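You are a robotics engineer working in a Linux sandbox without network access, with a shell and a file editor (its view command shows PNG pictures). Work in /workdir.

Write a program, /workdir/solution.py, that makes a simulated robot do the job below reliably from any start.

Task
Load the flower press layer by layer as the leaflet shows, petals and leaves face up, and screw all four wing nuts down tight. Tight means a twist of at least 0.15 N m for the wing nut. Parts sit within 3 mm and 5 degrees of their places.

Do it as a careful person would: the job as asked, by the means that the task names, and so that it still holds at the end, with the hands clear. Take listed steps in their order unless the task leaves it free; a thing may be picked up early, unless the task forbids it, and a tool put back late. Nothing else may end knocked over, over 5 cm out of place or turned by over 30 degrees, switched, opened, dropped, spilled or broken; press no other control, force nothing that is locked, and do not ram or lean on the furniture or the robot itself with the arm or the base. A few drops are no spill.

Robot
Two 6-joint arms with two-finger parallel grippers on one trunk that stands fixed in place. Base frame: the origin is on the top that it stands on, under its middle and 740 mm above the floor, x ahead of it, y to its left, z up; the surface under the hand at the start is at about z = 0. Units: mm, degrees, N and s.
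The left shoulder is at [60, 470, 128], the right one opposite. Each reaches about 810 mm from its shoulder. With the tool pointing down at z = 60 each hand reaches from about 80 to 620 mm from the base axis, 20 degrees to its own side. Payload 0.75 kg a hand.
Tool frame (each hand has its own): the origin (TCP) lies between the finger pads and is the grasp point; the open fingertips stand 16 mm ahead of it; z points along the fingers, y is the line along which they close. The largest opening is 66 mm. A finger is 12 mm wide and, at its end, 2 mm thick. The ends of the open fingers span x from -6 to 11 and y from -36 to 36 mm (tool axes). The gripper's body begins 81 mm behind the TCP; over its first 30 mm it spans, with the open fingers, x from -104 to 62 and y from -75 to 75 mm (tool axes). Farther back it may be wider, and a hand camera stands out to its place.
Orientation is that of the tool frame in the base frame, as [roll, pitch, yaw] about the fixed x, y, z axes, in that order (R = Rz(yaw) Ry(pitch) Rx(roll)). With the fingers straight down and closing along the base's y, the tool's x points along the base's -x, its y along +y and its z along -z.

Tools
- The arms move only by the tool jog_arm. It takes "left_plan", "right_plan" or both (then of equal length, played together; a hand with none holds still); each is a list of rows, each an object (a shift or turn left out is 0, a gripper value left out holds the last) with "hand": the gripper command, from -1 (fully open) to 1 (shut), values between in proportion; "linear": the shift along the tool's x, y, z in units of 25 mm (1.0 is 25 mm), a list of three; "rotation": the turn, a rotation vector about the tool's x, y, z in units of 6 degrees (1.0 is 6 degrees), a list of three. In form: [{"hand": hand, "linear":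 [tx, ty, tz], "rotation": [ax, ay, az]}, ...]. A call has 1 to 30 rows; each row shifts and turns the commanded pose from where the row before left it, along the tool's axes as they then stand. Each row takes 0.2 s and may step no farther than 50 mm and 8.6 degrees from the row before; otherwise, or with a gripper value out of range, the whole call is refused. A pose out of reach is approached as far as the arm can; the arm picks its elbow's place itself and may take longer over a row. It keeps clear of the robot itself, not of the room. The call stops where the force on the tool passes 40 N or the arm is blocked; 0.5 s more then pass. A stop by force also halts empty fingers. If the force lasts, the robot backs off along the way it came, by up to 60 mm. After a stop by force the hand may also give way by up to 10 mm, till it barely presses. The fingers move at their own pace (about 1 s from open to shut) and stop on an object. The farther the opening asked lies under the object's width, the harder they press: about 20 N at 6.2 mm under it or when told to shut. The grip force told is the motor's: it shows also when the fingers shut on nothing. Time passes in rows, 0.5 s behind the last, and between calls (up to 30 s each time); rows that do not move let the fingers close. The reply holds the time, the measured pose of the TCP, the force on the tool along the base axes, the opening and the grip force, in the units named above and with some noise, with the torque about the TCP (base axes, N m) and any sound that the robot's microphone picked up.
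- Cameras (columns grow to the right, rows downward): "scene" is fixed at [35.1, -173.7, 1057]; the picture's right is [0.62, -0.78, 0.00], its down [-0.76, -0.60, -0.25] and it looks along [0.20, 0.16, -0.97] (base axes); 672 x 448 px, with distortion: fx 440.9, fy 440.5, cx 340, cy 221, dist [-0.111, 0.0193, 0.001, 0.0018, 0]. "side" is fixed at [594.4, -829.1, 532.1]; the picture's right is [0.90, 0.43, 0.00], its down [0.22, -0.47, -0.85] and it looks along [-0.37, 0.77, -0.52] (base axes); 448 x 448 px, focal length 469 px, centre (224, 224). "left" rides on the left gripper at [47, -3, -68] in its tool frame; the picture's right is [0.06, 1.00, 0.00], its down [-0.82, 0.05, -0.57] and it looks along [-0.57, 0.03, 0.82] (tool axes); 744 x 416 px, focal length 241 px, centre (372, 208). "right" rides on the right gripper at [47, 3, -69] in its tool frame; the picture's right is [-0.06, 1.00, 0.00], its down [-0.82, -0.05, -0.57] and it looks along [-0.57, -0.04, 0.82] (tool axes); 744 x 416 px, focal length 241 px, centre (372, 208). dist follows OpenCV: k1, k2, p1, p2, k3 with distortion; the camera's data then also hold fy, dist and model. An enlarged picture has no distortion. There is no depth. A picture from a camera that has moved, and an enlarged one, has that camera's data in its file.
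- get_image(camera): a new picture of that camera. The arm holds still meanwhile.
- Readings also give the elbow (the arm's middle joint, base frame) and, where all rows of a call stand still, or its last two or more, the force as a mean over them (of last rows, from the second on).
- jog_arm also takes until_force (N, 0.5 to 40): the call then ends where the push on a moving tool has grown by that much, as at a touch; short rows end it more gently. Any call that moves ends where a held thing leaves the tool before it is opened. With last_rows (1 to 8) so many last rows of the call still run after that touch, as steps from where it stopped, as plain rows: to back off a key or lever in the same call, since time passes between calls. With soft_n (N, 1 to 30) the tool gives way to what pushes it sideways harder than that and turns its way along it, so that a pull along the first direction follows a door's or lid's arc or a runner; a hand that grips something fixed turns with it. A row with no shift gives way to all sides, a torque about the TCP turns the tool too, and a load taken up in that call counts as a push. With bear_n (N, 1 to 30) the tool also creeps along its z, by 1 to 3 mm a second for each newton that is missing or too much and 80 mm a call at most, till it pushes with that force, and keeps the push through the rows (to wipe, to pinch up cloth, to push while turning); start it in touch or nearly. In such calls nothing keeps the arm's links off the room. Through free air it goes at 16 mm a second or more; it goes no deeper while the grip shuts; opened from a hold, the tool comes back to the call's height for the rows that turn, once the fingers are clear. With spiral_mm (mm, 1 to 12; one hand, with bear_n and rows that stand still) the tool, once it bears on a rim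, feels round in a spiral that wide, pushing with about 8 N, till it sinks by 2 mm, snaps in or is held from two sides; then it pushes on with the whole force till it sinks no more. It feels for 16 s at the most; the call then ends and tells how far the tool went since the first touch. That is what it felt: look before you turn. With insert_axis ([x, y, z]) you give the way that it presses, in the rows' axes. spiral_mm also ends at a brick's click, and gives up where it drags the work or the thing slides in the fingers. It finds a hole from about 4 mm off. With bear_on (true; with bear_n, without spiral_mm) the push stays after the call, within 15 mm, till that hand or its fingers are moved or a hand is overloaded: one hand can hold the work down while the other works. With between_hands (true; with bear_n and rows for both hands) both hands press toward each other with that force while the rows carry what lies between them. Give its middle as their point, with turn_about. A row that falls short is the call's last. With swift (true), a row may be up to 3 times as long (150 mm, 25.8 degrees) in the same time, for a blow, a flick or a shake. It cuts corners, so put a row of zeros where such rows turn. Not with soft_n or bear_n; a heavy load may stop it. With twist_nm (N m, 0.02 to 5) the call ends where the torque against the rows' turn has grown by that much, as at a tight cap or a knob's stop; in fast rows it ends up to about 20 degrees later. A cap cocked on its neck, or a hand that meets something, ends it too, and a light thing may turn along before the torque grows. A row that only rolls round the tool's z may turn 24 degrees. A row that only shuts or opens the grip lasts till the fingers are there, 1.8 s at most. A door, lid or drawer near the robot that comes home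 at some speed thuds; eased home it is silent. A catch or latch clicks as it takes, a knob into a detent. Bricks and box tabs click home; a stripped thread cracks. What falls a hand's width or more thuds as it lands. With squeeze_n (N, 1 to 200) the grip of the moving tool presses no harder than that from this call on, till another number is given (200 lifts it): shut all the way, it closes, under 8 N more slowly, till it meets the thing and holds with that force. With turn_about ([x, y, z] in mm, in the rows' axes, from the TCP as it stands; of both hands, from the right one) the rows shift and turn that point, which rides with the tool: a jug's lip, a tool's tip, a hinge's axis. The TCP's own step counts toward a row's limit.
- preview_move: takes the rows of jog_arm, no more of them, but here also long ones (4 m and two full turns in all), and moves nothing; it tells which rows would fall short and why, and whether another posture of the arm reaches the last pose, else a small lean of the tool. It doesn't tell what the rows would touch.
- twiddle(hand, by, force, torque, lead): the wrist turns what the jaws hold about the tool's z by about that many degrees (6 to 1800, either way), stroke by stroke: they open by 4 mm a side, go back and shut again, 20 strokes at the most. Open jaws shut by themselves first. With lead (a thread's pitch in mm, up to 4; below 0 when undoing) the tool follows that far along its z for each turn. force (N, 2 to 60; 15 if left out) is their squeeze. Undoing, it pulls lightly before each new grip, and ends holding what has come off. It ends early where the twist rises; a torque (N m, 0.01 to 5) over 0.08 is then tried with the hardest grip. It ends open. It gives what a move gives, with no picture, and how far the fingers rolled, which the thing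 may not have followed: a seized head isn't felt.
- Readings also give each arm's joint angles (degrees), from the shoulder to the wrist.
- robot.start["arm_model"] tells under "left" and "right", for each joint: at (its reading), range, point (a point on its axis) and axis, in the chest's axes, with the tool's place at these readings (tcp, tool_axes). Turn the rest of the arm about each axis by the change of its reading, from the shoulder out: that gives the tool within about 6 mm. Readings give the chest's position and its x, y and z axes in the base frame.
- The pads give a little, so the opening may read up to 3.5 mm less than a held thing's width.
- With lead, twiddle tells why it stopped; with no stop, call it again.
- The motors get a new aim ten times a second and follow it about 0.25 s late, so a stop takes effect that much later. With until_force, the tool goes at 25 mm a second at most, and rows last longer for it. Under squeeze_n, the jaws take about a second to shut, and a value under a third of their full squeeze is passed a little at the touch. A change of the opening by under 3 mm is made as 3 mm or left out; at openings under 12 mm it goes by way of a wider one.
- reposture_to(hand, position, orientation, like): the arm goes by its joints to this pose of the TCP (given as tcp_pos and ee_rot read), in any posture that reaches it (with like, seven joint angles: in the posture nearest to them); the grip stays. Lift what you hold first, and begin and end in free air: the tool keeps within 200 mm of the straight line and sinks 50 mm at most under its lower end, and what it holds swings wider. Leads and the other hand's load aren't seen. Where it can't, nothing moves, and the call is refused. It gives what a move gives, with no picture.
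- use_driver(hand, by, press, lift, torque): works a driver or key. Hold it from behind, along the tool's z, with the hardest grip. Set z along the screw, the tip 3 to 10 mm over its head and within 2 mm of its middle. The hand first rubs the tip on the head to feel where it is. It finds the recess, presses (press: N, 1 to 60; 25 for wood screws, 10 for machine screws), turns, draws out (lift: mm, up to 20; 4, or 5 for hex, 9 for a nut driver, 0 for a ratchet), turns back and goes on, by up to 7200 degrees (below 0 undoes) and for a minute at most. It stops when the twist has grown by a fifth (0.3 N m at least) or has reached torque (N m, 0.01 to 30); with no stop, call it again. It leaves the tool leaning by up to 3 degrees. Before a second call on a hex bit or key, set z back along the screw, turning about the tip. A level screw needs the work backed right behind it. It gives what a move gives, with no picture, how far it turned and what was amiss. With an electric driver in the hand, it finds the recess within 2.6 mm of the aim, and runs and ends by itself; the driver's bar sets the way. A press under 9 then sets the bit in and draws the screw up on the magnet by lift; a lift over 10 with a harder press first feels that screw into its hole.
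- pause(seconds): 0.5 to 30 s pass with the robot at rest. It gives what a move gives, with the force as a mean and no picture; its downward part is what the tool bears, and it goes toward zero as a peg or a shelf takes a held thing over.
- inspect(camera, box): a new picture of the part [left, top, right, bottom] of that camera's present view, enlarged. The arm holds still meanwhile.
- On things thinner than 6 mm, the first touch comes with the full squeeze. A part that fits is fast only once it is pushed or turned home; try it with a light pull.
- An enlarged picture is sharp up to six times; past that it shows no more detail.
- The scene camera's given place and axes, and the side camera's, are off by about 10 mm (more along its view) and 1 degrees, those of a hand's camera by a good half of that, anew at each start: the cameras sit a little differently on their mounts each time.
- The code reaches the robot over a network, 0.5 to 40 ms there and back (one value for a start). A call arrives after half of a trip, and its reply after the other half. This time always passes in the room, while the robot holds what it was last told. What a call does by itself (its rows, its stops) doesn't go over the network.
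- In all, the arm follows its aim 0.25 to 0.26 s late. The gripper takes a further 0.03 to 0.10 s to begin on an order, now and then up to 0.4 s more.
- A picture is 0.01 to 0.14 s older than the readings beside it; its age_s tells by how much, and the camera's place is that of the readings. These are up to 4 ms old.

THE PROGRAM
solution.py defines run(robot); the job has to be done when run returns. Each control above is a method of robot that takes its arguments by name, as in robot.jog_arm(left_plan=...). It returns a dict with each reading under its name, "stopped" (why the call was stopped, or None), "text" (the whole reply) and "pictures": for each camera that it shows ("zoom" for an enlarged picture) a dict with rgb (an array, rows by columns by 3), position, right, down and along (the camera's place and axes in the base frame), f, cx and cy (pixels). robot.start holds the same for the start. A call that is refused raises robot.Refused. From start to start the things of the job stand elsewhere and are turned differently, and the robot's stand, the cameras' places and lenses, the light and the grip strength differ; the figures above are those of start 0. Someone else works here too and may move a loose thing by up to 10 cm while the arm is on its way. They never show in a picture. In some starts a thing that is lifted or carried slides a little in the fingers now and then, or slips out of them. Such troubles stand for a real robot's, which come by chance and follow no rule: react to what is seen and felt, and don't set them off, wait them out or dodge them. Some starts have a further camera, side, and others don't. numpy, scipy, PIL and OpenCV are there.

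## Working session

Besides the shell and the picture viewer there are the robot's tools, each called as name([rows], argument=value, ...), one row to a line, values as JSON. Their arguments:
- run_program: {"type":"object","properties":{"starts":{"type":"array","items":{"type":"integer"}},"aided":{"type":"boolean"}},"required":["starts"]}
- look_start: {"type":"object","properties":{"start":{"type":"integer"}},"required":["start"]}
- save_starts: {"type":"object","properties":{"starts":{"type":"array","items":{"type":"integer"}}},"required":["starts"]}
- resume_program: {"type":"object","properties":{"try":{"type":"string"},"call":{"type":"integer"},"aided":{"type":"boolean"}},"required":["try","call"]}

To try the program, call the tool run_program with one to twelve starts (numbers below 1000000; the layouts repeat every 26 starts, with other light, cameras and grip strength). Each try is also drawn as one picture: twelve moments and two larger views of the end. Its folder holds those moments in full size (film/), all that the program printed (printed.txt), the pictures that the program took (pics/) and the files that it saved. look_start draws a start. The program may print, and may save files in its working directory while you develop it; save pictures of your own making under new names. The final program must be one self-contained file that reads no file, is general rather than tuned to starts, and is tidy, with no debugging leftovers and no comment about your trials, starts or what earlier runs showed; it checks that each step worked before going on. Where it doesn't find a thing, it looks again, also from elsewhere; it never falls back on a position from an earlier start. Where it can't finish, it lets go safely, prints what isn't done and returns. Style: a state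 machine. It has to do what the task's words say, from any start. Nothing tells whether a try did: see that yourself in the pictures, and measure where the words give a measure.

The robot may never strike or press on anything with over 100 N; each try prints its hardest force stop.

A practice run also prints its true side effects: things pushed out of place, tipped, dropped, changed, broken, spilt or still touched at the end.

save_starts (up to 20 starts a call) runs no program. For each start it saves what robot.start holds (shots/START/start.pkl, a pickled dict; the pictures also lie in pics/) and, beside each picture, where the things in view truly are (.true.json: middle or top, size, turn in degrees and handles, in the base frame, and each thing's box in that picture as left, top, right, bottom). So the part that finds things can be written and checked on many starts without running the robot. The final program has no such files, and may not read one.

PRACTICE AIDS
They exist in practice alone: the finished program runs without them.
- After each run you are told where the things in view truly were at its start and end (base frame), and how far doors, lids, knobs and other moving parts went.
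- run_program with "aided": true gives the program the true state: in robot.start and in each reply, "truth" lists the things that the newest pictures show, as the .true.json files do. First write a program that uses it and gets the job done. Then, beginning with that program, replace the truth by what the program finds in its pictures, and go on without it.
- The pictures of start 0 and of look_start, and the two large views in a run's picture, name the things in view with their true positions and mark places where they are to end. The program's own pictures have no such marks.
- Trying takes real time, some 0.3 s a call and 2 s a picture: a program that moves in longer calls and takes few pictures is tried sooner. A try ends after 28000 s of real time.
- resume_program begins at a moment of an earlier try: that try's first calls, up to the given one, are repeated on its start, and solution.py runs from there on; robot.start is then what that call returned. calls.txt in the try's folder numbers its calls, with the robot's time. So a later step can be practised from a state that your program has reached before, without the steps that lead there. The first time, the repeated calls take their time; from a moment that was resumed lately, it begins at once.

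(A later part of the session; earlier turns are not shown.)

```bash
cd /workdir && cat src/e_a_room.py src/e_b_arm.py
```

```text
# ---------------------------------------------------------------------------
# A map of how high things stand on the table
# ---------------------------------------------------------------------------
MAST = np.array([-12.0, 0.0])
LEFT_WALL = 600


def off_mat(shot):
    """Tells which pixels show something else than the mat, the least red thing there is."""
    redness = shot.colours[..., 0] - shot.colours[..., 1]
    return (redness > np.percentile(redness[shot.clear > 0], 20) + 0.11).astype(np.uint8)


def disc(radius):
    return cv2.getStructuringElement(cv2.MORPH_ELLIPSE, (2 * radius + 1, 2 * radius + 1))


class Room:
    """The table is free where it has been seen bare. What else has been seen is
    taken to be as high as the rack, or to rise like the leaflet at the far side."""

    CORNER, SIZE, CELL = np.array([-150.0, -800.0]), (360, 640), 2.5
    CLUTTER, UNSEEN, FAR_SIDE = 25, 90, 480
    ROBOT = [(0, 0, 46, 36), (0, 0, 33, 76)] + [(60, y, *size) for y in (470, -470) for size in ((125, 25), (68, 200))]

    def __init__(self):
        self.x, self.y = self.CORNER[:, None, None] + np.indices(self.SIZE) * self.CELL
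        self.forget()
        self.build()

    def forget(self):
        self.seen, self.bare = np.zeros(self.SIZE, bool), np.zeros(self.SIZE, bool)

    def carve(self, shot, things):
        """Learns from a picture; the table under and behind the known things is bare."""
        covered = off_mat(shot)
        for thing in things:
            covered &= 1 - shot.silhouette(thing.shape, thing.pose, shot.focal / 70)
        points = carry(inverse(shot.camera), np.c_[self.x.ravel(), self.y.ravel(), np.zeros(self.x.size)])
        seen = (shot.shows(points) & (points[:, 2] < 650)).reshape(self.SIZE)
        covered = shot.sample(shot.pixels(points).reshape(*self.SIZE, 2), covered.astype(np.float32)) > 0.5
        covered = cv2.morphologyEx((covered & seen).astype(np.uint8), cv2.MORPH_OPEN, disc(1))
        self.seen |= seen
        self.bare |= seen & (cv2.morphologyEx(covered, cv2.MORPH_CLOSE, disc(5)) == 0)

    def build(self):
        heights = np.where(self.bare, 0, np.where(self.seen, self.CLUTTER, self.UNSEEN)).astype(np.float32)
        for row in np.flatnonzero(self.x[:, 0] > self.FAR_SIDE):
            heights[row] = np.where(self.bare[row], 0, np.maximum(heights[row], heights[row - 1] + 1.5 * self.CELL))
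        for x, y, radius, height in self.ROBOT:
            heights[np.hypot(self.x - x, self.y - y) < radius] = height
        self.fixed = heights
        self.space = cv2.distanceTransform((heights == 0).astype(np.uint8), cv2.DIST_L2, 5) * self.CELL
        self.furnish([])

    def furnish(self, things):
        """Draws the things that the hand has to keep clear of."""
        heights = self.fixed.copy()
        solids = [carry(thing.pose, solid.corners) for thing in things
                  for solid in thing.shape.solids + thing.shape.screens]
        for corners in solids:
            layer = np.zeros(self.SIZE, np.float32)
            cv2.fillConvexPoly(layer, cv2.convexHull(np.fliplr(self.cells(corners)).astype(np.int32)), corners[:, 2].max())
            np.maximum(heights, layer, out=heights)
        self.tight, self.snug, self.wide = (cv2.dilate(heights, disc(cells)) for cells in (1, 3, 7))

    def cells(self, points):
        return np.clip(np.rint((points[..., :2] - self.CORNER) / self.CELL).astype(int), 0, np.subtract(self.SIZE, 1))

    def at(self, grid, points):
        cells = self.cells(points)
        return grid[cells[..., 0], cells[..., 1]]

    def intrusion(self, points, margin):
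        """How far points come into a margin over the things, or near the mast or the wall."""
        over = (3 * self.at(self.snug, points) + self.at(self.wide, points)) / 4 + margin - points[:, 2]
        beside = np.maximum(35 + margin - np.linalg.norm(points[:, :2] - MAST, axis=1), points[:, 1] - LEFT_WALL)
        return max(0, over.max(), beside.max())

    def crowding(self, points, floor):
        """How many finger points are in things that stand higher than a floor."""
        heights = self.at(self.tight, points)
        return ((heights > floor) & (heights + 1 > points[:, 2])).sum()


# ---------------------------------------------------------------------------
# Moving an arm and looking with its camera
# ---------------------------------------------------------------------------
class Trouble(Exception):
    """A step did not work."""


def camera_of(picture):
    pose = shift(*picture["position"])
    pose[:3, :3] = Rotation.from_matrix(np.c_[picture["right"], picture["down"], picture["along"]]).as_matrix()
    return pose


def eased(count):
    """Shares of a way, row by row, that begin and end gently."""
    share = np.arange(1, count + 1) / count
    return share ** 2 * (3 - 2 * share)


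class Arm:
    """One arm. Its aim is the joint angles last commanded. The joints trail the
    aim by a lag, which is steady as long as the tool keeps going down; so every
    exact move comes from above. Its load is the part that it carries, and its
    hold that part's pose in the tool's frame."""

    APPROACH = (0.6, 1, 1, 0.65, 0.35, 0.15, 0.04, 0, 0)
    USUAL_LAG = np.array([0, 0.5, 0, 0, 0.2, 0])

    def __init__(self, robot, side, room):
        self.robot, self.side, self.room = robot, side, room
        self.opening = OPEN
        self.load, self.hold = None, None
        self.lag = self.USUAL_LAG
        self.read(robot.start)
        self.aim, self.aim_known = self.joints - self.lag, False
        picture = robot.get_image(camera=side)["pictures"][side]
        self.body = Body(side, inverse(forward(side, self.joints)[0]) @ camera_of(picture))
        self.lens = picture["f"], np.array([picture["cx"], picture["cy"]]), np.flip(picture["rgb"].shape[:2])

    def read(self, reply):
        told = shift(*reply[self.side + "_tcp_pos"])
        told[:3, :3] = Rotation.from_euler("xyz", reply[self.side + "_ee_rot"], degrees=True).as_matrix()
        self.joints = backward(self.side, told)
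        if self.joints is None:
            self.joints = np.delete(reply[self.side + "_joint angles"], 2)
        self.gap = reply[self.side + "_finger_gap"]
        self.force = np.array(reply[self.side + "_wrist_force"])
        self.torque = np.array(reply[self.side + "_torque"])

    @property
    def tool(self):
        return self.body.tool(self.joints)

    @property
    def goal(self):
        return self.body.tool(self.aim + self.lag)

    @property
    def carried(self):
        """The pose of the load."""
        return self.tool @ self.hold

    def solve(self, tool):
        """The readings for a tool pose; None where the arm cannot take it."""
        joints = self.body.joints(tool)
        if joints is None or (joints < JOINT_LOW[self.side]).any() or (joints > JOINT_HIGH).any():
            return None
        return joints

    def effort(self, tool, gap=OPEN, floor=0):
        """How ill a tool pose suits the arm and the room; infinite if it is out of reach."""
        joints = self.solve(tool)
        if joints is None:
            return np.inf
        return (strain(joints) + 5 * self.room.intrusion(carry(tool, HAND_POINTS), 4)
                + 3 * self.room.crowding(carry(tool, finger_points(gap)), floor))

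    def need(self, tool):
        joints = self.solve(tool)
        if joints is None:
            raise Trouble(f"the {self.side} arm cannot reach {np.rint(tool[:3, 3])}")
        return joints

    def send(self, aims, **options):
        """Plays joint aims, a row for each. Returns why the arm stopped short, or None."""
        rows = []
        for aim in aims:
            whole = to_twist(inverse(forward(self.side, self.aim)[0]) @ forward(self.side, aim)[0])
            only_roll = abs(aim - self.aim)[:5].max() < 1e-9
            count = 1 + int(max(np.linalg.norm(whole[:3]) / 46, np.linalg.norm(whole[3:]) / DEG / (23 if only_roll else 8.2)))
            for joints in np.linspace(self.aim, aim, count + 1)[1:]:
                step = to_twist(inverse(forward(self.side, self.aim)[0]) @ forward(self.side, joints)[0])
                rows.append({"hand": float(1 - 2 * self.opening / OPEN), "linear": (step[:3] / 25).round(6).tolist(),
                             "rotation": (step[3:] / DEG / 6).round(6).tolist()})
                self.aim = joints
        for first in range(0, len(rows), 30):
            reply = self.robot.jog_arm(**{self.side + "_plan": rows[first:first + 30]}, **options)
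            self.read(reply)
            if reply["stopped"] or abs(self.joints - self.aim).max() > 6:
                self.aim, self.aim_known = self.joints, False
                return reply["stopped"] or "the arm fell short"
        return None

    def play(self, aims):
        stopped = self.send(aims)
        if stopped:
            raise Trouble(stopped)

    def renew_aim(self):
        """A stop leaves the commanded pose uncertain; in free air it is set anew."""
        if not self.aim_known:
            told = forward(self.side, self.aim)[0]
            try:
                self.read(self.robot.reposture_to(
                    hand=self.side, position=told[:3, 3].tolist(), like=np.insert(self.aim, 2, 0).tolist(),
                    orientation=Rotation.from_matrix(told[:3, :3]).as_euler("xyz", degrees=True).tolist()))
                self.aim_known = True
            except self.robot.Refused:
                pass

    def line(self, tool, pace):
        """Aims along a straight line to a tool pose, at about so many mm a row."""
        first = self.goal
        way, swing = tool[:3, 3] - first[:3, 3], to_twist(inverse(first) @ tool) * [0, 0, 0, 1, 1, 1]
        count = 3 + int(max(np.linalg.norm(way) / pace, np.linalg.norm(swing) / DEG / 5))
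        aims = []
        for share in eased(count):
            joints = self.body.joints(shift(*way * share) @ first @ from_twist(swing * share))
            if joints is None or joints[2] < JOINT_LOW[self.side][2] - 8:
                break
            aims.append(joints - self.lag)
        return aims or [self.aim]

    def rise(self, height, pace=25):
        """Lifts the tool straight up to a height, or as far as the arm allows."""
        if self.tool[2, 3] < height - 8:
            self.play(self.line(shift(z=height + 8 - self.goal[2, 3]) @ self.goal, pace))
            self.renew_aim()

    def swing(self, joints, rest=0):
        """Goes by the joints, which bows the way upward and outward."""
        target = joints - self.lag
        poses = [forward(self.side, aim)[0] for aim in np.linspace(self.aim, target, 7)]
        steps = np.array([to_twist(inverse(a) @ b) for a, b in zip(poses, poses[1:])])
        count = 3 + int(6 * max(np.linalg.norm(steps[:, :3], axis=1).max() / 30,
                                np.linalg.norm(steps[:, 3:], axis=1).max() / DEG / 5.4))
        legs = 1 + count // 28
        for end in np.linspace(self.aim, target, legs + 1)[1:]:
            aims = self.aim + np.outer(eased(min(28, count // legs + 2 * (legs > 1))), end - self.aim)
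            self.play(list(aims) + [end] * (rest if np.allclose(end, target) else 0))

    def raised(self, joints, height):
        """The joints with the tool at a height or above; where the arm is too short, it tips back."""
        tool = self.body.tool(joints)
        lift = height - tool[2, 3]
        if lift <= 0:
            return joints
        above = self.solve(shift(z=lift) @ tool)
        return joints - [0, lift / apart(tool, SHOULDERS[self.side]) / DEG, 0, 0, 0, 0] if above is None else above

    def route(self, joints):
        """The lowest way to some joints on which hand and load are clear of all things."""
        points = [HAND_POINTS, finger_points(self.gap)[::3]]
        if self.load:
            corners = carry(self.hold, self.load.shape.corners)
            points += [np.linspace(corners, corners.mean(0), 4).reshape(-1, 3)]
        points, here = np.vstack(points), self.aim + self.lag
        hub = np.array([35, 0, 90, 0, 90, 0.0])
        hubs = [np.r_[hub[:5], roll] for roll in (here[5], joints[5])]
        best = np.inf, None
        for height, by_hub in itertools.product((40, 60, 80, 100, 120, 145, 170, 200, 240), (False, True)):
            detour = height / 20 + 12 * by_hub
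            if detour < best[0]:
                stops = [self.raised(here, height), *hubs * by_hub, self.raised(joints, height)]
                way = np.vstack([np.linspace(a, b, 2 + int(abs((b - a) * [3, 3, 3, 1, 1, 1]).max() / 7))
                                 for a, b in zip(stops, stops[1:])])
                worst = max(self.room.intrusion(carry(self.body.tool(q), points), 28) for q in way)
                best = min(best, (detour + 2 * worst, stops), key=lambda option: option[0])
        return best[1]

    def travel(self, tool):
        """Goes to a tool pose, over all things on the way, and comes to rest."""
        joints = self.need(tool)
        stops = self.route(joints)
        self.rise(self.body.tool(stops[0])[2, 3])
        self.renew_aim()
        self.lag = self.USUAL_LAG
        for stop in stops[1:]:
            if min(abs(stop - joints).max(), abs(stop - self.aim - self.lag).max()) > 0.5:
                self.swing(stop)
        self.swing(joints, rest=2)
        self.lag = (self.joints - self.aim) * [0, 1, 1, 0, 1, 0]

    def settle(self, tool, tolerance=0.7, tries=6):
        """Comes down to a tool pose again and again, learning the lag, till it is there."""
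        joints = self.need(tool)
        above = self.solve(shift(z=32) @ tool)
        lift = np.zeros(6) if above is None else above - joints
        lift[1] = min(lift[1], -2.5)
        for attempt in range(tries):
            self.play([joints - self.lag + lift * share for share in self.APPROACH])
            lag, miss = self.joints - self.aim, self.tool[:3, 3] - tool[:3, 3]
            if np.hypot(*miss[:2]) < tolerance and abs(miss[2]) < 3:
                break
            self.lag = self.lag + (lag - self.lag) * (0.5 if attempt else 0.8)
        self.lag = lag

    def lower(self, tool, pace=9, **options):
        """Goes on down to a tool pose. Returns why it stopped short, or None."""
        aims = self.line(tool, pace)
        return self.send(aims + aims[-1:], **options)

    def creep(self, tool, pace=9):
        """Like lower, but the last mm are made step by step, so as not to overshoot."""
        stopped = self.lower(shift(z=3) @ tool, pace)
        for _ in range(6):
            over = self.tool[2, 3] - tool[2, 3]
            if stopped or over < 0.6:
                break
            stopped = self.send(self.line(shift(z=-min(over, 1.5)) @ self.goal, pace)[-1:])
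        return stopped

    def ease(self):
        """Takes the downward push off the tool; the joints' friction keeps it in place."""
        self.play(self.line(shift(z=4) @ self.goal, 9)[-1:])

    def grip(self, opening, **options):
        self.opening = opening
        return self.send([self.aim], **options)

    def shoot(self, points=None, box=None):
        """A picture: the whole view, a box of it, or the part around some points."""
        focal, middle, size = self.lens
        if points is not None:
            seen = carry(inverse(self.tool @ self.body.mount), points)
            pixels = np.clip(seen[:, :2] / np.maximum(seen[:, 2:], 20) * focal + middle, 0, size)
            half = np.clip(max(np.ptp(pixels, axis=0) / size), 1 / 6, 1) * size / 2
            centre = np.clip((pixels.min(0) + pixels.max(0)) / 2, half, size - half)
            box = np.r_[centre - half, centre + half] if half[0] < 0.45 * size[0] else None
        if box is None:
            picture = self.robot.get_image(camera=self.side)["pictures"][self.side]
        else:
            picture = self.robot.inspect(camera=self.side, box=[float(v) for v in box])["pictures"]["zoom"]
        shot = Shot(picture, self.joints, self.tool @ self.body.mount)
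        shot.cover(fingers(self.gap, True), self.tool, 1)
        return shot

    def shoot_at(self, shape, pose, margin):
        """A picture of a thing and of a margin around it."""
        corners = carry(pose, shape.corners)
        return self.shoot(np.vstack([corners + offset for offset in at_height(rectangle(margin, margin), 0)]))

    def viewpoint(self, point, yaw, lean, distance):
        """The tool pose that has a point in the middle of the camera's free field."""
        tool = pointing_down(yaw, lean)
        return shift(*(point - carry(tool @ self.body.mount, np.array([0, -0.45, 0.893]) * distance))) @ tool
```

```bash
cd /workdir && cat src/f_find.py src/g_plan.py
```

```text
# ---------------------------------------------------------------------------
# Finding things in a picture
# ---------------------------------------------------------------------------
def outline_points(outline, pitch):
    """Points along a convex outline about the origin, with their outward normals."""
    outline = outline[np.argsort(np.arctan2(outline[:, 1], outline[:, 0]))]
    points, normals = [], []
    for first, last in zip(outline, np.roll(outline, -1, axis=0)):
        length = np.linalg.norm(last - first)
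        count = max(1, round(length / pitch))
        points += [first + (last - first) * (k + 0.5) / count for k in range(count)]
        normals += [np.arctan2(first[0] - last[0], last[1] - first[1]) / DEG] * count
    return np.array(points), np.array(normals)


def hunt(shot, outline, z, blur, warm, count):
    """The likeliest level poses of an outline at a height, anywhere in a picture.
    With warm, only edges count that are warmer in colour on their inside."""
    cell, size, border, step = 2.5, 320, 36, 5
    corner = shot.point(np.flip(shot.clear.shape) / 2, z)[:2] - size * cell / 2
    colours, seen = shot.top_view(corner, (size, size), cell, z)
    seen = cv2.erode(seen.astype(np.float32), np.ones((3, 3)))
    slopes = np.gradient(cv2.GaussianBlur(colours, (0, 0), 0.6), axis=(0, 1))
    if warm:
        slopes = [slope[..., 1:2] - slope[..., :1] for slope in slopes]
    width = 2 * round(blur / cell) + 1
    edges = []
    for c, s in circle(1, 360 // step).astype(np.float32):
        across, along = c * slopes[0] + s * slopes[1], c * slopes[1] - s * slopes[0]
        strength = np.maximum(across[..., 0], 0) if warm else np.linalg.norm(across, axis=2)
        strength = np.maximum(strength - 1.5 * np.linalg.norm(along, axis=2), 0) * seen
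        strength = cv2.dilate(strength / (strength + 0.04), np.ones((width, width)))
        edges.append(cv2.blur(strength, (width, width)) * seen)
    points, normals = outline_points(outline, 9)
    inner = size - 2 * border
    yaws = np.arange(0, 180, step)
    scores = np.zeros((len(yaws), inner, inner), np.float32)
    for score, yaw in zip(scores, yaws):
        cells = np.rint(points @ turn(2, yaw)[:2, :2].T / cell).astype(int) + border
        for (i, j), normal in zip(cells, normals):
            score += edges[round((normal + yaw) / step) % len(edges)][i:i + inner, j:j + inner]
    best, poses = scores.max(0) / len(points), []
    while len(poses) < count and best.max() > 0.25:
        i, j = np.unravel_index(best.argmax(), best.shape)
        poses.append(level(*(corner + (np.array([i, j]) + border) * cell), 0, yaws[scores[:, i, j].argmax()]))
        cv2.circle(best, (int(j), int(i)), round(40 / cell), 0, -1)
    return poses


def best_fit(fits, enough=0.9):
    """The best of some fits, which are made only till one is good enough."""
    best = None
    for fit in fits:
        if best is None or fit.score > best.score:
            best = fit
        if best.score > enough:
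            break
    return best


def fit_wood(shot, shape, guess, telling, rough):
    """Fits the press or the board, whose telling solids have to show. With rough,
    the camera may be off by several degrees."""
    def attempt(x, z):
        doubt = (20, 10, 4, 8) if rough else (8, 2, 0.7, 5)
        fit = Fit(shot, shape, guess @ shift(x, 0, z), 10, 5, doubt, warm=True)
        fit = Fit(shot, shape, fit.pose, 4, 2, doubt)
        fit.score = fit.score and min(fit.score, fit.share(telling) + 0.1)
        return fit

    return best_fit((attempt(x, z) for z in (0, -14, 14)[:1 + 2 * rough] for x in (0, -8, 8)), 0.85)


def specks(shot, things):
    """The places of small things on the mat."""
    covered = off_mat(shot) & shot.clear
    for thing in things:
        covered &= 1 - shot.silhouette(thing.shape, thing.pose, shot.focal / 100)
    covered = cv2.morphologyEx(cv2.morphologyEx(covered, cv2.MORPH_OPEN, disc(1)), cv2.MORPH_CLOSE, disc(3))
    _, _, boxes, middles = cv2.connectedComponentsWithStats(covered)
    for (left, top, width, height, area), middle in zip(boxes[1:], middles[1:]):
        point = shot.point(middle, 6)
        scale = carry(inverse(shot.camera), point)[2] / shot.focal
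        whole = shot.clear[max(0, top - 8):top + height + 8, max(0, left - 8):left + width + 8].all()
        if whole and 70 < area * scale ** 2 < 900 and max(width, height) * scale < 50:
            yield point


def fit_small_part(shot, point):
    """The collar or wing nut at a point, however it lies, and how sure that is."""
    x, y = point[:2]
    guesses = [(COLLAR, level(x, y, 0, 0))] + [(NUT, level(x, y, 0, yaw)) for yaw in range(0, 180, 30)]
    guesses += [(kind, level(x, y, 0, heading) @ lying(kind, -middle, 0, 0, droop))
                for kind, middle, droop in ((NUT, 8, 0), (NUT, 9, DROOP), (COLLAR, 4.5, 0))
                for heading in range(0, 360, 30)]
    best = 0, None
    for kind, guess in guesses:
        turns = kind is NUT or tilt_of(guess) > 0
        doubt = (4, 1.5, 7 if tilt_of(guess) else 0.5, 12 if turns else 0.1)
        fit = Fit(shot, kind.shape, guess, 5, 15 * turns, doubt)
        best = max(best, (fit.score, Part(kind, fit.pose)), key=lambda pair: pair[0])
        if best[0] > 0.85:
            break
    return best


def colour_of_mat(shot):
    return np.median(shot.colours[(off_mat(shot) == 0) & (shot.clear > 0)], axis=0)


def tints(shot, view, points, mat):
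    """How much redder, lighter and bluer than the mat some points of a thing are."""
    points = carry(view, points)
    colours = shot.sample(shot.pixels(points)[None])[0][shot.shows(points)] - mat
    return colours - colours[:, [1]] * [1, 0, 1]


def kind_of_sheet(fit, mat):
    """Tells the sheets apart by the tint of their border, and by whether petals or leaves show."""
    border = tints(fit.shot, fit.view, at_height(outline_points(SHEET * 0.88, 5)[0], 3), mat)
    middle = tints(fit.shot, fit.view, lattice(3, (3, -50, 50, -12, 12), (3, -50, 50, -12, 12)), mat)
    if min(len(border), len(middle)) < 20:
        return None
    red, light, blue = np.median(border, axis=0)
    if (np.linalg.norm(middle[:, ::2] - [red, blue], axis=1) > 0.12).mean() > 0.25:
        known = {PINK: (0.47, 0.07), GREEN: (0.13, -0.18), WHITE: (0.26, 0.02)}
    else:
        known = {CARD: (0.46, -0.32), PAD: (0.25, 0.06)} if light < -0.05 else {CARD: (0.46, -0.32)}
    return next((kind for kind, tint in known.items() if apart(tint, (red, blue)) < 0.1), None)


# ---------------------------------------------------------------------------
# Choosing among ways to do a thing, and where the press should stand
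# ---------------------------------------------------------------------------
PLANK_EDGE = at_height(np.vstack([PLANK, outline_points(PLANK, 12)[0]]), 0)


def easiest(options, effort, limit=80):
    """Of options (bias, choice), the choice with the least bias plus effort."""
    least, best = limit, None
    for bias, choice in sorted(options, key=lambda option: option[0]):
        if bias >= least:
            break
        cost = bias + effort(choice)
        if cost < least:
            least, best = cost, choice
    if best is None:
        raise Trouble("there is no room for the hand")
    return best


def awkwardness(pose, with_left, margin=0):
    """By how many mm the press stands too far for exact work, or too near the mast."""
    studs = carry(pose, at_height(STUDS, 0))
    cost = (max(0, max(apart(stud, SHOULDERS["right"]) for stud in studs) - 515 + margin)
            + 3 * max(0, 170 + margin - min(apart(stud, MAST) for stud in studs)))
    if with_left:
        cost += min(strain_of_laying(pose @ turn(2, flip), margin) for flip in (0, 180))
    return cost


def strain_of_laying(seat, margin):
    """How far the left wrist would be too far out, too twisted or too near the mast in laying a sheet."""
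    reach = carry(seat, [75, 0, 0]) - SHOULDERS["left"]
    return (max(0, np.hypot(*reach[:2]) - 520 + margin)
            + 2 * max(0, abs(wrap(yaw_of(seat) - bearing(reach))) - 142 + margin)
            + 3 * max(0, 70 + margin - apart(carry(seat, [170, 0, 0]), MAST)))


class Pull:
    """One stud is pulled straight to a point, and the press trails it."""

    TRAIL = 126.0

    def __init__(self, pose, number, station):
        self.number = number
        self.start, self.end = (carry(place, [*STUDS[number], 0]) for place in (pose, station))
        way, length = self.end - self.start, apart(self.start, self.end)
        first = wrap(bearing(self.start - pose[:3, 3]) - bearing(way))
        self.path = []
        for share in np.linspace(0, 1, 2 + int(length / 15))[1:]:
            angle = 2 * np.arctan(np.tan(first * DEG / 2) * np.exp(-share * length / self.TRAIL)) / DEG
            self.path.append(level(*(self.start + way * share), yaw_of(pose) + angle - first) @ shift(*-STUDS[number]))
        self.length, self.arm, self.grip = length, None, None

    def choose_grip(self, arms, height):
        """Returns the effort of the best grip. The stud only holds if the fingers close along the pull."""
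        grips = [(arm, pinch(height, bearing(self.end - self.start) + side, lean, 4), abs(lean) / 10)
                 for arm in arms for side in (90, -90) for lean in (0, 20, -20)]
        efforts = [bias + max(arm.effort(shift(*point) @ grip, floor=STUD_TOP + 1) for point in (self.start, self.end))
                   for arm, grip, bias in grips]
        self.arm, self.grip, _ = grips[np.argmin(efforts)]
        return min(efforts)


def plan_drag(press, arms, parts, stuck, with_left):
    """The best pulls that take the press to a better place, and the parts in their
    way or close to that place. Parts that are stuck cannot be taken away."""
    room, plans, options = arms[0].room, {}, []

    def clearance(pose):
        return room.at(room.space, carry(pose, PLANK_EDGE)).min()

    def badness(pose):
        return awkwardness(pose, with_left, 10) + sum(max(0, 60 - distance(part, [pose])) for part in stuck)

    margin, present = min(16, clearance(press.pose) - 1), badness(press.pose)
    for x, y, swing in itertools.product(range(180, 361, 15), range(-200, 21, 15), range(-90, 91, 15)):
        station = level(x, y, 0, yaw_of(press.pose) + swing)
        cost = badness(station)
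        if cost < present - 5 and clearance(station) > margin:
            cost += max(0, 45 - room.at(room.space, carry(station, at_height(STUDS, 0))).min())
            options += [(cost + apart(station, press.pose) / 30 + abs(swing) / 15, (station, k)) for k in range(4)]

    def effort(option):
        station, number = option
        pulls = [Pull(press.pose, number, station)]
        while len(pulls) < 3:
            pull = max((Pull(pulls[-1].path[-1], k, station) for k in range(4)), key=lambda pull: pull.length)
            if pull.length < 10:
                break
            pulls.append(pull)
        path = [pose for pull in pulls for pose in pull.path]
        if (pulls[0].length < 10 or min(map(clearance, path)) < margin
                or any(distance(part, path) < min(8, distance(part, [press.pose])) for part in stuck)):
            return np.inf
        plans[id(option)] = pulls, [part for part in parts if part not in stuck
                                    and (distance(part, path) < 18 or distance(part, path[-1:]) < 40)]
        return (sum(2 + pull.choose_grip(arms, press.top + 15) / 3 for pull in pulls)
                + 3 * len(plans[id(option)][1]) + max(0, awkwardness(path[-1], with_left) - awkwardness(station, with_left)))

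    return plans[id(easiest(options, effort, 300))]


def distance(part, path):
    """How near a part is to the press on a path."""
    points = carry(part.pose, PLANK_EDGE if part.kind is BOARD else part.shape.corners)
    return min(np.maximum(abs(carry(inverse(pose), points)[:, :2]) - PLANK[1], 0).sum(1).min() for pose in path)
```

```bash
cd /workdir && cat src/c_shot.py src/d_kin.py; cat dev/h.py dev/hook.py
```

```text
# ---------------------------------------------------------------------------
# Fitting a shape to the edges in a picture
# ---------------------------------------------------------------------------
class Shot:
    """A picture of a hand camera, with the joint readings at which it was taken."""

    def __init__(self, picture, joints, camera):
        self.rgb = np.asarray(picture["rgb"])
        self.focal = picture["f"]
        self.middle = np.array([picture["cx"], picture["cy"]]) - 0.5
        self.joints, self.camera = joints, camera
        self.colours = np.log(cv2.GaussianBlur(self.rgb.astype(np.float32), (0, 0), 0.8) + 12)
        self.clear = np.zeros(self.rgb.shape[:2], np.uint8)
        self.clear[3:-3, 3:-3] = 1

    def pixels(self, points):
        """Where points, given in the camera's frame, show."""
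        return points[:, :2] / np.maximum(points[:, 2:], 1) * self.focal + self.middle

    def point(self, pixel, z):
        """The point at a height that shows at a pixel."""
        ray = self.camera[:3, :3] @ np.r_[(pixel - self.middle) / self.focal, 1]
        return self.camera[:3, 3] + ray * (z - self.camera[2, 3]) / min(ray[2], -0.3)

    def silhouette(self, shape, pose, margin=0):
        mask = np.zeros_like(self.clear)
        view = inverse(self.camera) @ pose
        for solid in shape.solids:
            hull = cv2.convexHull(np.rint(self.pixels(carry(view, solid.corners))).astype(np.int32))
            cv2.fillConvexPoly(mask, hull, 1)
            if margin:
                cv2.polylines(mask, [hull], True, 1, 2 * int(margin) + 1)
        return mask

    def cover(self, shape, pose, margin):
        """Leaves out what a thing in the foreground hides."""
        self.clear &= 1 - self.silhouette(shape, pose, 2 + margin * self.focal / 100)

    def sample(self, pixels, image=None):
        return cv2.remap(self.colours if image is None else image, pixels.astype(np.float32), None,
                         cv2.INTER_LINEAR, borderMode=cv2.BORDER_REPLICATE)

    def top_view(self, corner, size, cell, z):
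        """The colours on a level grid, and which of its cells are in plain view."""
        cells = np.indices(size).reshape(2, -1).T
        points = carry(inverse(self.camera), at_height(corner + cells * cell, z))
        return self.sample(self.pixels(points).reshape(*size, 2)), self.shows(points).reshape(size)

    def shows(self, points):
        """Tells which points, given in the camera's frame, are in plain view."""
        size = self.clear.shape
        pixels = np.rint(np.clip(self.pixels(points), 0, (size[1] - 1, size[0] - 1))).astype(int)
        return (points[:, 2] > 10) & (self.clear[pixels[:, 1], pixels[:, 0]] > 0)


class Edges:
    """Points along the visible edges of a shape in a given view (its pose in
    the camera's frame), and how strong an edge the picture has across each."""

    def __init__(self, shot, shape, view, reach, warm):
        self.shot = shot
        eye = inverse(view)[:3, 3]
        loops = [solid.corners[cv2.convexHull(shot.pixels(carry(view, solid.corners)).astype(np.float32),
                                              returnPoints=False)[:, 0]] for solid in shape.solids]
        outer = sum(map(len, loops))
        loops += [rim for rim in shape.rims if eye[2] > rim[0, 2]]
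        first, last = np.vstack(loops), np.vstack([np.roll(loop, -1, axis=0) for loop in loops])
        spans = shot.pixels(carry(view, last)) - shot.pixels(carry(view, first))
        lengths = np.linalg.norm(spans, axis=1) + 1e-9
        ends = np.cumsum(np.minimum(lengths, 2000))
        along = np.arange(1, ends[-1], max(4, ends[-1] / 700))
        piece = np.searchsorted(ends, along)
        part = (ends[piece] - along) / np.minimum(lengths, 2000)[piece]
        points = last[piece] + (first - last)[piece] * part[:, None]
        seen = shot.shows(carry(view, points))
        seen[seen] = ~shape.hides(eye, points[seen], -0.25)
        if warm:
            seen &= piece < outer
        self.points, self.loops = points[seen], np.repeat(np.arange(len(loops)), list(map(len, loops)))[piece[seen]]
        tangents = (spans / lengths[:, None])[piece[seen]]
        self.normals = np.c_[tangents[:, 1], -tangents[:, 0]]
        self.start = shot.pixels(carry(view, self.points))
        if len(self.points) < 12:
            return
        self.step = max(0.5, reach / 40)
        self.offsets = np.arange(-reach, reach + 1e-6, self.step)
        across = self.start[:, None] + self.normals[:, None] * self.offsets[:, None]
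        colours = sum(shot.sample(across + tangents[:, None] * k) for k in (-1.5, 0, 1.5)) / 3
        slope = np.gradient(colours, axis=1) / min(self.step, 1.5)
        strength = np.maximum(slope[..., 1] - slope[..., 0], 0) * 2 if warm else np.linalg.norm(slope, axis=2)
        self.strength = strength / (strength + 0.06)
        before, here, after = strength[:, :-2], strength[:, 1:-1], strength[:, 2:]
        self.peaks = np.where((here >= before) & (here > after) & (here > 0.012), self.strength[:, 1:-1], 0)
        self.places = self.offsets[1:-1] + self.step / 2 * np.clip(
            (before - after) / np.minimum(before - 2 * here + after, -1e-9), -1, 1)

    def slopes(self, view):
        """How far each point moves across its edge for a twist of the shape."""
        points = carry(view, self.points)
        depth = points[:, 2:]
        pull = np.c_[self.normals / depth, -(self.normals * points[:, :2]).sum(1, keepdims=True) / depth ** 2]
        pull = self.shot.focal * pull @ view[:3, :3]
        return np.c_[pull, np.cross(self.points, pull)]

    def misses(self, view, doubt):
        """The way from each point to the likeliest edge, and that edge's strength."""
        moved = ((self.shot.pixels(carry(view, self.points)) - self.start) * self.normals).sum(1)
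        ways = self.places - moved[:, None]
        likely = self.peaks * np.exp(-0.5 * (ways / doubt) ** 2)
        best = np.arange(len(ways)), likely.argmax(1)
        return ways[best], np.where(likely[best] > 1e-6, self.peaks[best], 0)

    def search(self, view, twists, blur):
        """The twist, out of many, that lays the points on the strongest edges."""
        size = 2 * int(blur / self.step) + 1
        strength = cv2.blur(cv2.dilate(self.peaks, np.ones((1, size))), (size, 1))
        index = np.rint((twists @ self.slopes(view).T - self.offsets[1]) / self.step).astype(int)
        return twists[strength[np.arange(len(strength)), np.clip(index, 0, strength.shape[1] - 1)].mean(1).argmax()]


class Fit:
    """A shape's pose in a picture. The guess may be off by a slack (mm) along
    the table and by a slack_yaw about the vertical; beyond that, its doubt
    (mm along and across the table, degrees of tilt and of yaw) holds it. The
    score is the share of the edges found, in the direction where it is least."""

    def __init__(self, shot, shape, guess, slack=3.0, slack_yaw=3.0, doubt=(3, 1, 0.5, 3), warm=False):
        self.shot, self.score, self.count = shot, 0.0, 0
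        self.view = self.guess = inverse(shot.camera) @ guess
        scale = shot.focal / max(self.view[2, 3], 30)
        size = np.linalg.norm(shape.corners[:, :2], axis=1).max()
        to_own = np.kron(np.eye(2), guess[:3, :3].T)
        spread = np.array(doubt)[[0, 0, 1, 2, 2, 3]] * [1, 1, 1, DEG, DEG, DEG]
        self.prior = to_own @ np.diag(spread ** -2.0) @ to_own.T
        if slack:
            swing = slack_yaw * DEG * size
            edges = Edges(shot, shape, self.view, (1.4 * slack + swing + 1) * scale, warm)
            if len(edges.points) < 12:
                return
            pitch = max(slack / 8, 0.7 / scale)
            steps = np.arange(-slack, slack + pitch / 2, pitch)
            yaws = np.linspace(-slack_yaw, slack_yaw, 2 * min(int(swing / pitch), 6) + 1) if swing > pitch else [0]
            twists = np.array(list(itertools.product(steps, steps, [0], [0], [0], np.multiply(yaws, DEG)))) @ to_own.T
            self.view = self.guess = self.view @ from_twist(edges.search(self.view, twists, 0.6 * pitch * scale))
            self.refine(shape, max(3, (pitch + 0.4 * doubt[1] + 0.5 * spread[3] * size) * scale), warm)
        for width in (max(3, 0.7 * scale), 2):
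            self.refine(shape, width, False)

    def refine(self, shape, width, warm):
        edges = Edges(self.shot, shape, self.view, 2.5 * width + 1, warm)
        self.score, self.count = 0.0, len(edges.points)
        if self.count < 12:
            return
        for doubt in np.geomspace(width, max(1, width / 4), 6):
            ways, strength = edges.misses(self.view, doubt)
            slopes = edges.slopes(self.view)
            weights = strength / (1 + (ways / doubt) ** 2) ** 2 / (3 * doubt ** 2)
            self.information = slopes.T @ (slopes * weights[:, None])
            pull = slopes.T @ (weights * ways) + self.prior @ to_twist(inverse(self.view) @ self.guess)
            self.view = self.view @ from_twist(np.linalg.solve(self.information + self.prior, pull))
        ways, strength = edges.misses(self.view, 1.5)
        near = max(1.2, 0.25 * self.shot.focal / self.view[2, 3])
        self.hits = (abs(ways) < near) & (strength > 0.25)
        weights = (edges.normals @ circle(1, 16)[:8].T) ** 2
        self.score, self.edges = (self.hits @ weights / (weights.sum(0) + 1)).min(), edges

    def share(self, loops):
        """The share of the edges found on some of the shape's solids."""
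        return self.hits[np.isin(self.edges.loops, loops)].sum() / (np.isin(self.edges.loops, loops).sum() + 1)

    @property
    def pose(self):
        return self.shot.camera @ self.view


# ---------------------------------------------------------------------------
# The arms' kinematics, and their calibration on the press base and the fingers
# ---------------------------------------------------------------------------
SHOULDERS = {"left": np.array([60, 470, 128.1]), "right": np.array([60, -470, 128.1])}
SENSES = {"left": np.array([-1, 1, 1, -1, 1, -1]), "right": np.ones(6)}
JOINT_AXES = (2, 1, 1, 0, 1, 0)
LINKS = (np.eye(4), shift(60, 0, 300) @ turn(1, -90), shift(300), np.eye(4), np.eye(4), shift(199.8) @ turn(1, 90))
JOINT_LOW = {"left": np.array([-170, -20, 30, -130, 25, -166]), "right": np.array([-170, -40, 30, -130, 25, -166])}
JOINT_HIGH = np.array([170, 66, 156, 130, 122, 166])
EASY_LOW = np.array([-170, -15, 62, -60, 38, -150])
EASY_HIGH = np.array([170, 50, 146, 60, 108, 150])


def forward(side, joints):
    """The tool's pose, and the twist (base frame) that a degree of each joint gives."""
    pose = shift(*SHOULDERS[side])
    axes, points = np.empty((6, 3)), np.empty((6, 3))
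    for k, (axis, sense, link) in enumerate(zip(JOINT_AXES, SENSES[side], LINKS)):
        axes[k], points[k] = pose[:3, axis] * sense * DEG, pose[:3, 3]
        pose = pose @ turn(axis, joints[k] * sense) @ link
    return pose, np.hstack([np.cross(points, axes), axes]).T


def backward(side, tool):
    """The joint angles for a tool pose, with the elbow up; None if it is too far."""
    wrist = tool[:3, 3] - 199.8 * tool[:3, 2] - SHOULDERS[side]
    upper, fore, far = np.hypot(60, 300), 300, np.linalg.norm(wrist)
    if not 50 < far < upper + fore:
        return None
    offset = np.arctan2(60, 300) / DEG
    waist = np.arctan2(wrist[1], wrist[0]) / DEG
    lift = np.arccos((upper ** 2 + far ** 2 - fore ** 2) / (2 * upper * far)) + np.arcsin(wrist[2] / far)
    shoulder = 90 - lift / DEG - offset
    elbow = np.arccos((far ** 2 - upper ** 2 - fore ** 2) / (2 * upper * fore)) / DEG + offset
    rest = (turn(1, 90 - shoulder - elbow) @ turn(2, -waist) @ tool @ turn(1, -90))[:3, :3]
    roll = np.arctan2(rest[1, 0], -rest[2, 0]) / DEG
    pitch = np.arccos(np.clip(rest[0, 0], -1, 1)) / DEG
    twist = np.arctan2(rest[0, 1], rest[0, 2]) / DEG
    return np.array([waist, shoulder, elbow, roll, pitch, twist]) * SENSES[side]


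def strain(joints):
    """How many degrees the joints are beyond the range in which the arm works well."""
    return np.maximum(np.maximum(EASY_LOW - joints, joints - EASY_HIGH), 0).sum()


class Body:
    """How an arm truly stands for its joint readings. The errors are those of
    the joints' zeros (6), of their sag (6), of the camera's mount (6) and of
    the arm's foot (3)."""

    SPREAD = np.r_[2, 2, 2, 5, 5, 5, 0.01, 0.4, 0.4, 0.6, 0.6, 0.01, 5, 5, 5, [0.6 * DEG] * 3, 1.5, 1.5, 1]

    def __init__(self, side, given_mount):
        self.side, self.given_mount = side, given_mount
        self.errors = np.zeros(21)

    @property
    def mount(self):
        return self.given_mount @ from_twist(self.errors[12:18])

    def levers(self, joints):
        tool, twists = forward(self.side, joints)
        weight = carry(tool, [0, 0, -100])
        return -(twists[2] + np.cross(twists[3:].T, weight)[:, 2]) / DEG / 500

    def true_joints(self, joints):
        return joints + self.errors[:6] + self.errors[6:12] * self.levers(joints)

    def tool(self, joints):
        return shift(*self.errors[18:]) @ forward(self.side, self.true_joints(joints))[0]

    def joints(self, tool):
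        """The readings at which the tool truly has this pose; None if it is too far."""
        true = backward(self.side, shift(*-self.errors[18:]) @ tool)
        if true is None:
            return None
        return 2 * true - self.errors[:6] - self.true_joints(true - self.errors[:6])

    def camera_slopes(self, joints):
        """The camera's pose, and its twist (base frame) for each of the errors."""
        twists = forward(self.side, self.true_joints(joints))[1]
        camera = self.tool(joints) @ self.mount
        return camera, np.hstack([twists, twists * self.levers(joints), adjoint(camera), np.eye(6)[:, :3]])


class Calibration:
    """Finds both arms' errors from views of the fingers and of the base."""

    SHAKE = np.diag([0.25] * 3 + [0.08 * DEG] * 3) ** 2

    def __init__(self, bodies):
        self.bodies = bodies
        self.places = []
        self.views = []

    def new_place(self, pose):
        """The base stands somewhere new."""
        self.places.append(level(pose[0, 3], pose[1, 3], 0, yaw_of(pose)))
        self.solve()

    def count(self, body):
        """How many views of the base agree for an arm."""
        return sum(view[0] is body and view[4] is not None and misfit < 40
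                   for view, misfit in zip(self.views, self.misfits))

    def gain(self, body, joints, distance):
        """How much a view of the base from there would tell."""
        slopes = np.zeros((6, len(self.covariance)))
        own = slopes[:, 21 * self.bodies.index(body):][:, :21]
        own[:] = adjoint(inverse(self.places[-1])) @ body.camera_slopes(joints)[1]
        slopes[[0, 1, 5], [-3, -2, -1]] = -1
        noise = self.SHAKE * (distance / 190) ** 2
        return np.linalg.slogdet(np.eye(6) + np.linalg.solve(noise, slopes @ self.covariance @ slopes.T))[1]

    def add(self, body, fit, of_base):
        there = adjoint(inverse(fit.view))
        noise = there @ self.SHAKE @ there.T * (1 if of_base else 0.2)
        weight = np.linalg.solve(np.eye(6) + fit.information @ noise, fit.information)
        self.views.append((body, fit.shot.joints, fit.view, weight, len(self.places) - 1 if of_base else None))
        self.solve()

    def solve(self):
        size = 21 * len(self.bodies)
        stiffness = np.r_[np.tile(Body.SPREAD, len(self.bodies)) ** -2.0, np.full(3 * len(self.places), 1e-6)]
        for scale in (1e4, 300, 30, 15):
            normal = np.diag(stiffness)
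            pull = -stiffness * np.concatenate([body.errors for body in self.bodies] + [np.zeros(3)] * len(self.places))
            self.misfits = []
            for body, joints, view, weight, place in self.views:
                slopes = np.zeros((6, len(stiffness)))
                own = slopes[:, 21 * self.bodies.index(body):][:, :21]
                if place is None:
                    miss = to_twist(body.mount @ view)
                    own[:, 12:18] = -adjoint(body.mount)
                else:
                    camera, twists = body.camera_slopes(joints)
                    miss = to_twist(inverse(self.places[place]) @ camera @ view)
                    own[:] = -adjoint(inverse(self.places[place])) @ twists
                    slopes[[0, 1, 5], size + 3 * place + np.arange(3)] = 1
                self.misfits.append(miss @ weight @ miss)
                weighted = slopes.T @ weight / (1 + self.misfits[-1] / scale)
                normal += weighted @ slopes
                pull += weighted @ miss
            step = np.linalg.solve(normal, pull)
            for body, change in zip(self.bodies, step[:size].reshape(-1, 21)):
                body.errors += change
            for place, (x, y, yaw) in enumerate(step[size:].reshape(-1, 3)):
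                self.places[place] = self.places[place] @ level(x, y, 0, yaw / DEG)
        self.covariance = np.linalg.inv(normal)
import pickle,os,sys,time,glob
np.set_printoptions(precision=2,suppress=True,linewidth=200)
def D(t): return t*[1,1,1,1/DEG,1/DEG,1/DEG]
class Proxy:
    """counts calls, keeps newest truth"""
    def __init__(s,r,n=0): s.r=r; s.n=n; s.start=r.start; s.Refused=r.Refused; s.truth=r.start.get('truth'); s.t=r.start.get('t',0); s.last=None
    def __getattr__(s,k):
        f=getattr(s.r,k)
        def g(**a):
            s.n+=1; x=f(**a); s.t=x.get('t',s.t); s.last=x
            with open('log.txt','a') as o:
                sd='left' if ('left_plan' in a or a.get('hand')=='left' or a.get('camera')=='left') else 'right'
                extra=[l for l in x['text'].split('\n') if not l.startswith(('t:','left_','right_','chest','left joints','right joints','stops so far'))]
                print(s.n,k,s.t,sd,len(a.get(sd+'_plan',[])),{u:v for u,v in a.items() if not u.endswith('plan') and u not in('box','like','orientation','position','camera')},*[x.get(sd+u,'') for u in('_tcp_pos','_joint angles','_wrist_force','_torque','_finger_gap','_grip_force')],*(extra if k not in('inspect','get_image') else []),file=o)
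            if x.get('truth') is not None and x.get('pictures'): s.truth=x['truth']
            if x.get('stopped') and 'held thing' not in x['stopped']: print(f'   [{s.n}] {k} stopped:',x['stopped'][:150])
            if x.get('sound') or 'ound' in x['text'].replace('round','').replace('found',''): print(f'   [{s.n}] sound:',[l for l in x['text'].split('\n') if 'ound' in l])
            return x
        return g
def _named(): return {id(v):k for k,v in globals().items() if isinstance(v,Shape) or (isinstance(v,type) and v.__module__==Shape.__module__)}
def dump(obj,path):
    N=_named()
    class P(pickle.Pickler):
        def persistent_id(s,o):
            if isinstance(o,Proxy): return 'ROBOT'
            return N.get(id(o))
    with open(path,'wb') as f: P(f,4).dump(obj)
def load(path,robot=None):
    class U(pickle.Unpickler):
        def persistent_load(s,k): return robot if k=='ROBOT' else globals()[k]
    return U(open(path,'rb')).load()
def overlay(fit,text=''):
    im=np.ascontiguousarray(fit.shot.rgb[...,::-1]).copy()
    if fit.count>=12:
        for p,o in zip(fit.shot.pixels(carry(fit.view,fit.edges.points)),fit.hits): cv2.circle(im,tuple(np.round(p*16).astype(int)),14,(0,255,0) if o else (0,0,255),-1,cv2.LINE_AA,4)
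    cv2.putText(im,f'{text} s={fit.score:.2f} n={fit.count}',(3,410),0,.6,(255,0,255),2)
    return im
def P6(T): return '(%.1f %.1f %.1f y%.1f t%.1f)'%(*T[:3,3],yaw_of(T),tilt_of(T))
def keep(robot,fit,text):
    os.makedirs('ov',exist_ok=True); cv2.imwrite(f'ov/{robot.n:04d}_{text}.jpg',overlay(fit,text))
    print(f'  [{robot.n}] {text} s={fit.score:.2f} n={fit.count} {P6(fit.pose)}')
def true_of(robot,name,pose):
    c=[t for t in robot.truth or [] if name in t['name']]
    if not c: return None
    t=min(c,key=lambda t:np.hypot(*(np.array(t['centre'][:2])-pose[:2,3])))
    return {k:v for k,v in t.items() if k not in('box','size')}


# ======== development hooks ========
STOP_AT=None
def _named(): return {id(v):k for k,v in globals().items() if isinstance(v,(Shape,Kind)) or (isinstance(v,type) and v.__module__==Shape.__module__)}
def dump(obj,path):
    N=_named()
    class P(pickle.Pickler):
        def persistent_id(s,o):
            if isinstance(o,Proxy): return 'ROBOT'
            if isinstance(o,State): return 'State.'+o.name
            return N.get(id(o))
    import gzip
    with gzip.open(path,'wb',1) as f: P(f,4).dump(obj)
def load(path,robot=None):
    import gzip
    class U(pickle.Unpickler):
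        def persistent_load(s,k): return robot if k=='ROBOT' else State[k[6:]] if k.startswith('State.') else globals()[k]
    return U(gzip.open(path,'rb')).load()
def LOG(*a):
    with open('trace.txt','a') as o: print(f'[{JOB.robot.n} {JOB.robot.t:.0f}s]',*a,file=o)
def _shape_name(sh):
    for k in (CARD,PINK,GREEN,WHITE,PAD,BOARD,COLLAR,NUT):
        if k.shape is sh: return k.name.replace(' ','_')
    return 'press' if len(sh.solids)>3 else 'stud' if len(sh.solids)==1 else 'fingers'
JOB=None
def install(job):
    global JOB; JOB=job
    os.makedirs('ov',exist_ok=True); os.makedirs('st',exist_ok=True); os.makedirs('sh',exist_ok=True)
    best={}
    def flush():
        for (n,name),(f,who) in best.items():
            cv2.imwrite(f'ov/{n:04d}_{name}.jpg',overlay(f,f'{n} {who} {name}'))
            with open('trace.txt','a') as o: print(f'    [{n}] {who} {name} s={f.score:.2f} n={f.count} {P6(f.pose)}',getattr(f,'looks',''),file=o)
        best.clear()
    init=Fit.__init__
    def fit_init(s,shot,shape,guess,*a,**k):
        init(s,shot,shape,guess,*a,**k); key=(shot.n,_shape_name(shape))
        fr=sys._getframe(1)
        while fr.f_code.co_name in('<genexpr>','best_fit','attempt','fit_wood','spot','spot_nut'): fr=fr.f_back
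        if key not in best or s.score>=best[key][0].score: best[key]=(s,fr.f_code.co_name)
    Fit.__init__=fit_init
    shoot=Arm.shoot
    def arm_shoot(a,*x,**k):
        flush(); s=shoot(a,*x,**k); s.n=job.robot.n
        with open(f'sh/{s.n:04d}.pkl','wb') as f: pickle.dump(dict(n=s.n,side=a.side,joints=s.joints,camera=s.camera,focal=s.focal,middle=s.middle,gap=a.gap,tool=a.tool,state=job.state.name,box=k.get('box'),truth=job.robot.truth,png=cv2.imencode('.jpg',s.rgb,[1,97,cv2.IMWRITE_JPEG_SAMPLING_FACTOR,cv2.IMWRITE_JPEG_SAMPLING_FACTOR_444])[1]),f)
        return s
    Arm.shoot=arm_shoot
    creep=Arm.creep
    def arm_creep(a,tool,*x):
        n=job.robot.n; r=creep(a,tool,*x); flush(); LOG('   creep',job.robot.n-n,'calls, miss',a.tool[:3,3]-tool[:3,3]); return r
    Arm.creep=arm_creep
    def wrapstate(st):
        f=getattr(Job,st.name.lower())
        def g(self):
            flush()
            if st is not State.CHOOSE:
                LOG('==',st.name,self.arm.side,'L%d C%d N%d'%(len(self.press.layers),len(self.press.collars),len(self.press.nuts)),P6(self.press.pose) if self.press.pose is not None else '')
                dump(self,f'st/{self.robot.n:04d}_{st.name}.pkl')
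                if STOP_AT and STOP_AT(self): print('stop at',st.name,self.robot.n,self.robot.t); return State.DONE
            try: return f(self)
            except Trouble as e: flush(); LOG('!! TROUBLE',e); print(f'[{self.robot.n}]',end=' '); raise
            finally:
                flush()
                if st is State.SURVEY: LOG('parts',*[f'{p.kind.name}{P6(p.pose)}' for p in self.parts if (p.kind in SHEETS)==(self.arm is self.left)])
                if st is State.CALIBRATE: LOG('misfits',np.round(self.calibration.misfits),self.arm.body.errors)
        setattr(Job,st.name.lower(),g)
    for st in State:
        if st is not State.DONE: wrapstate(st)
RESUME=None; FIX=None
def run(robot):
    if RESUME:
        n=int(os.path.basename(RESUME)[:4]); robot=Proxy(robot,n); job=load(RESUME,robot); job.mind(); job.troubles=Counter(); job.choices=Counter(); FIX and FIX(job)
    else: robot=Proxy(robot); job=Job(robot)
    install(job); job.run(); print('calls',robot.n,'time',robot.t)
```

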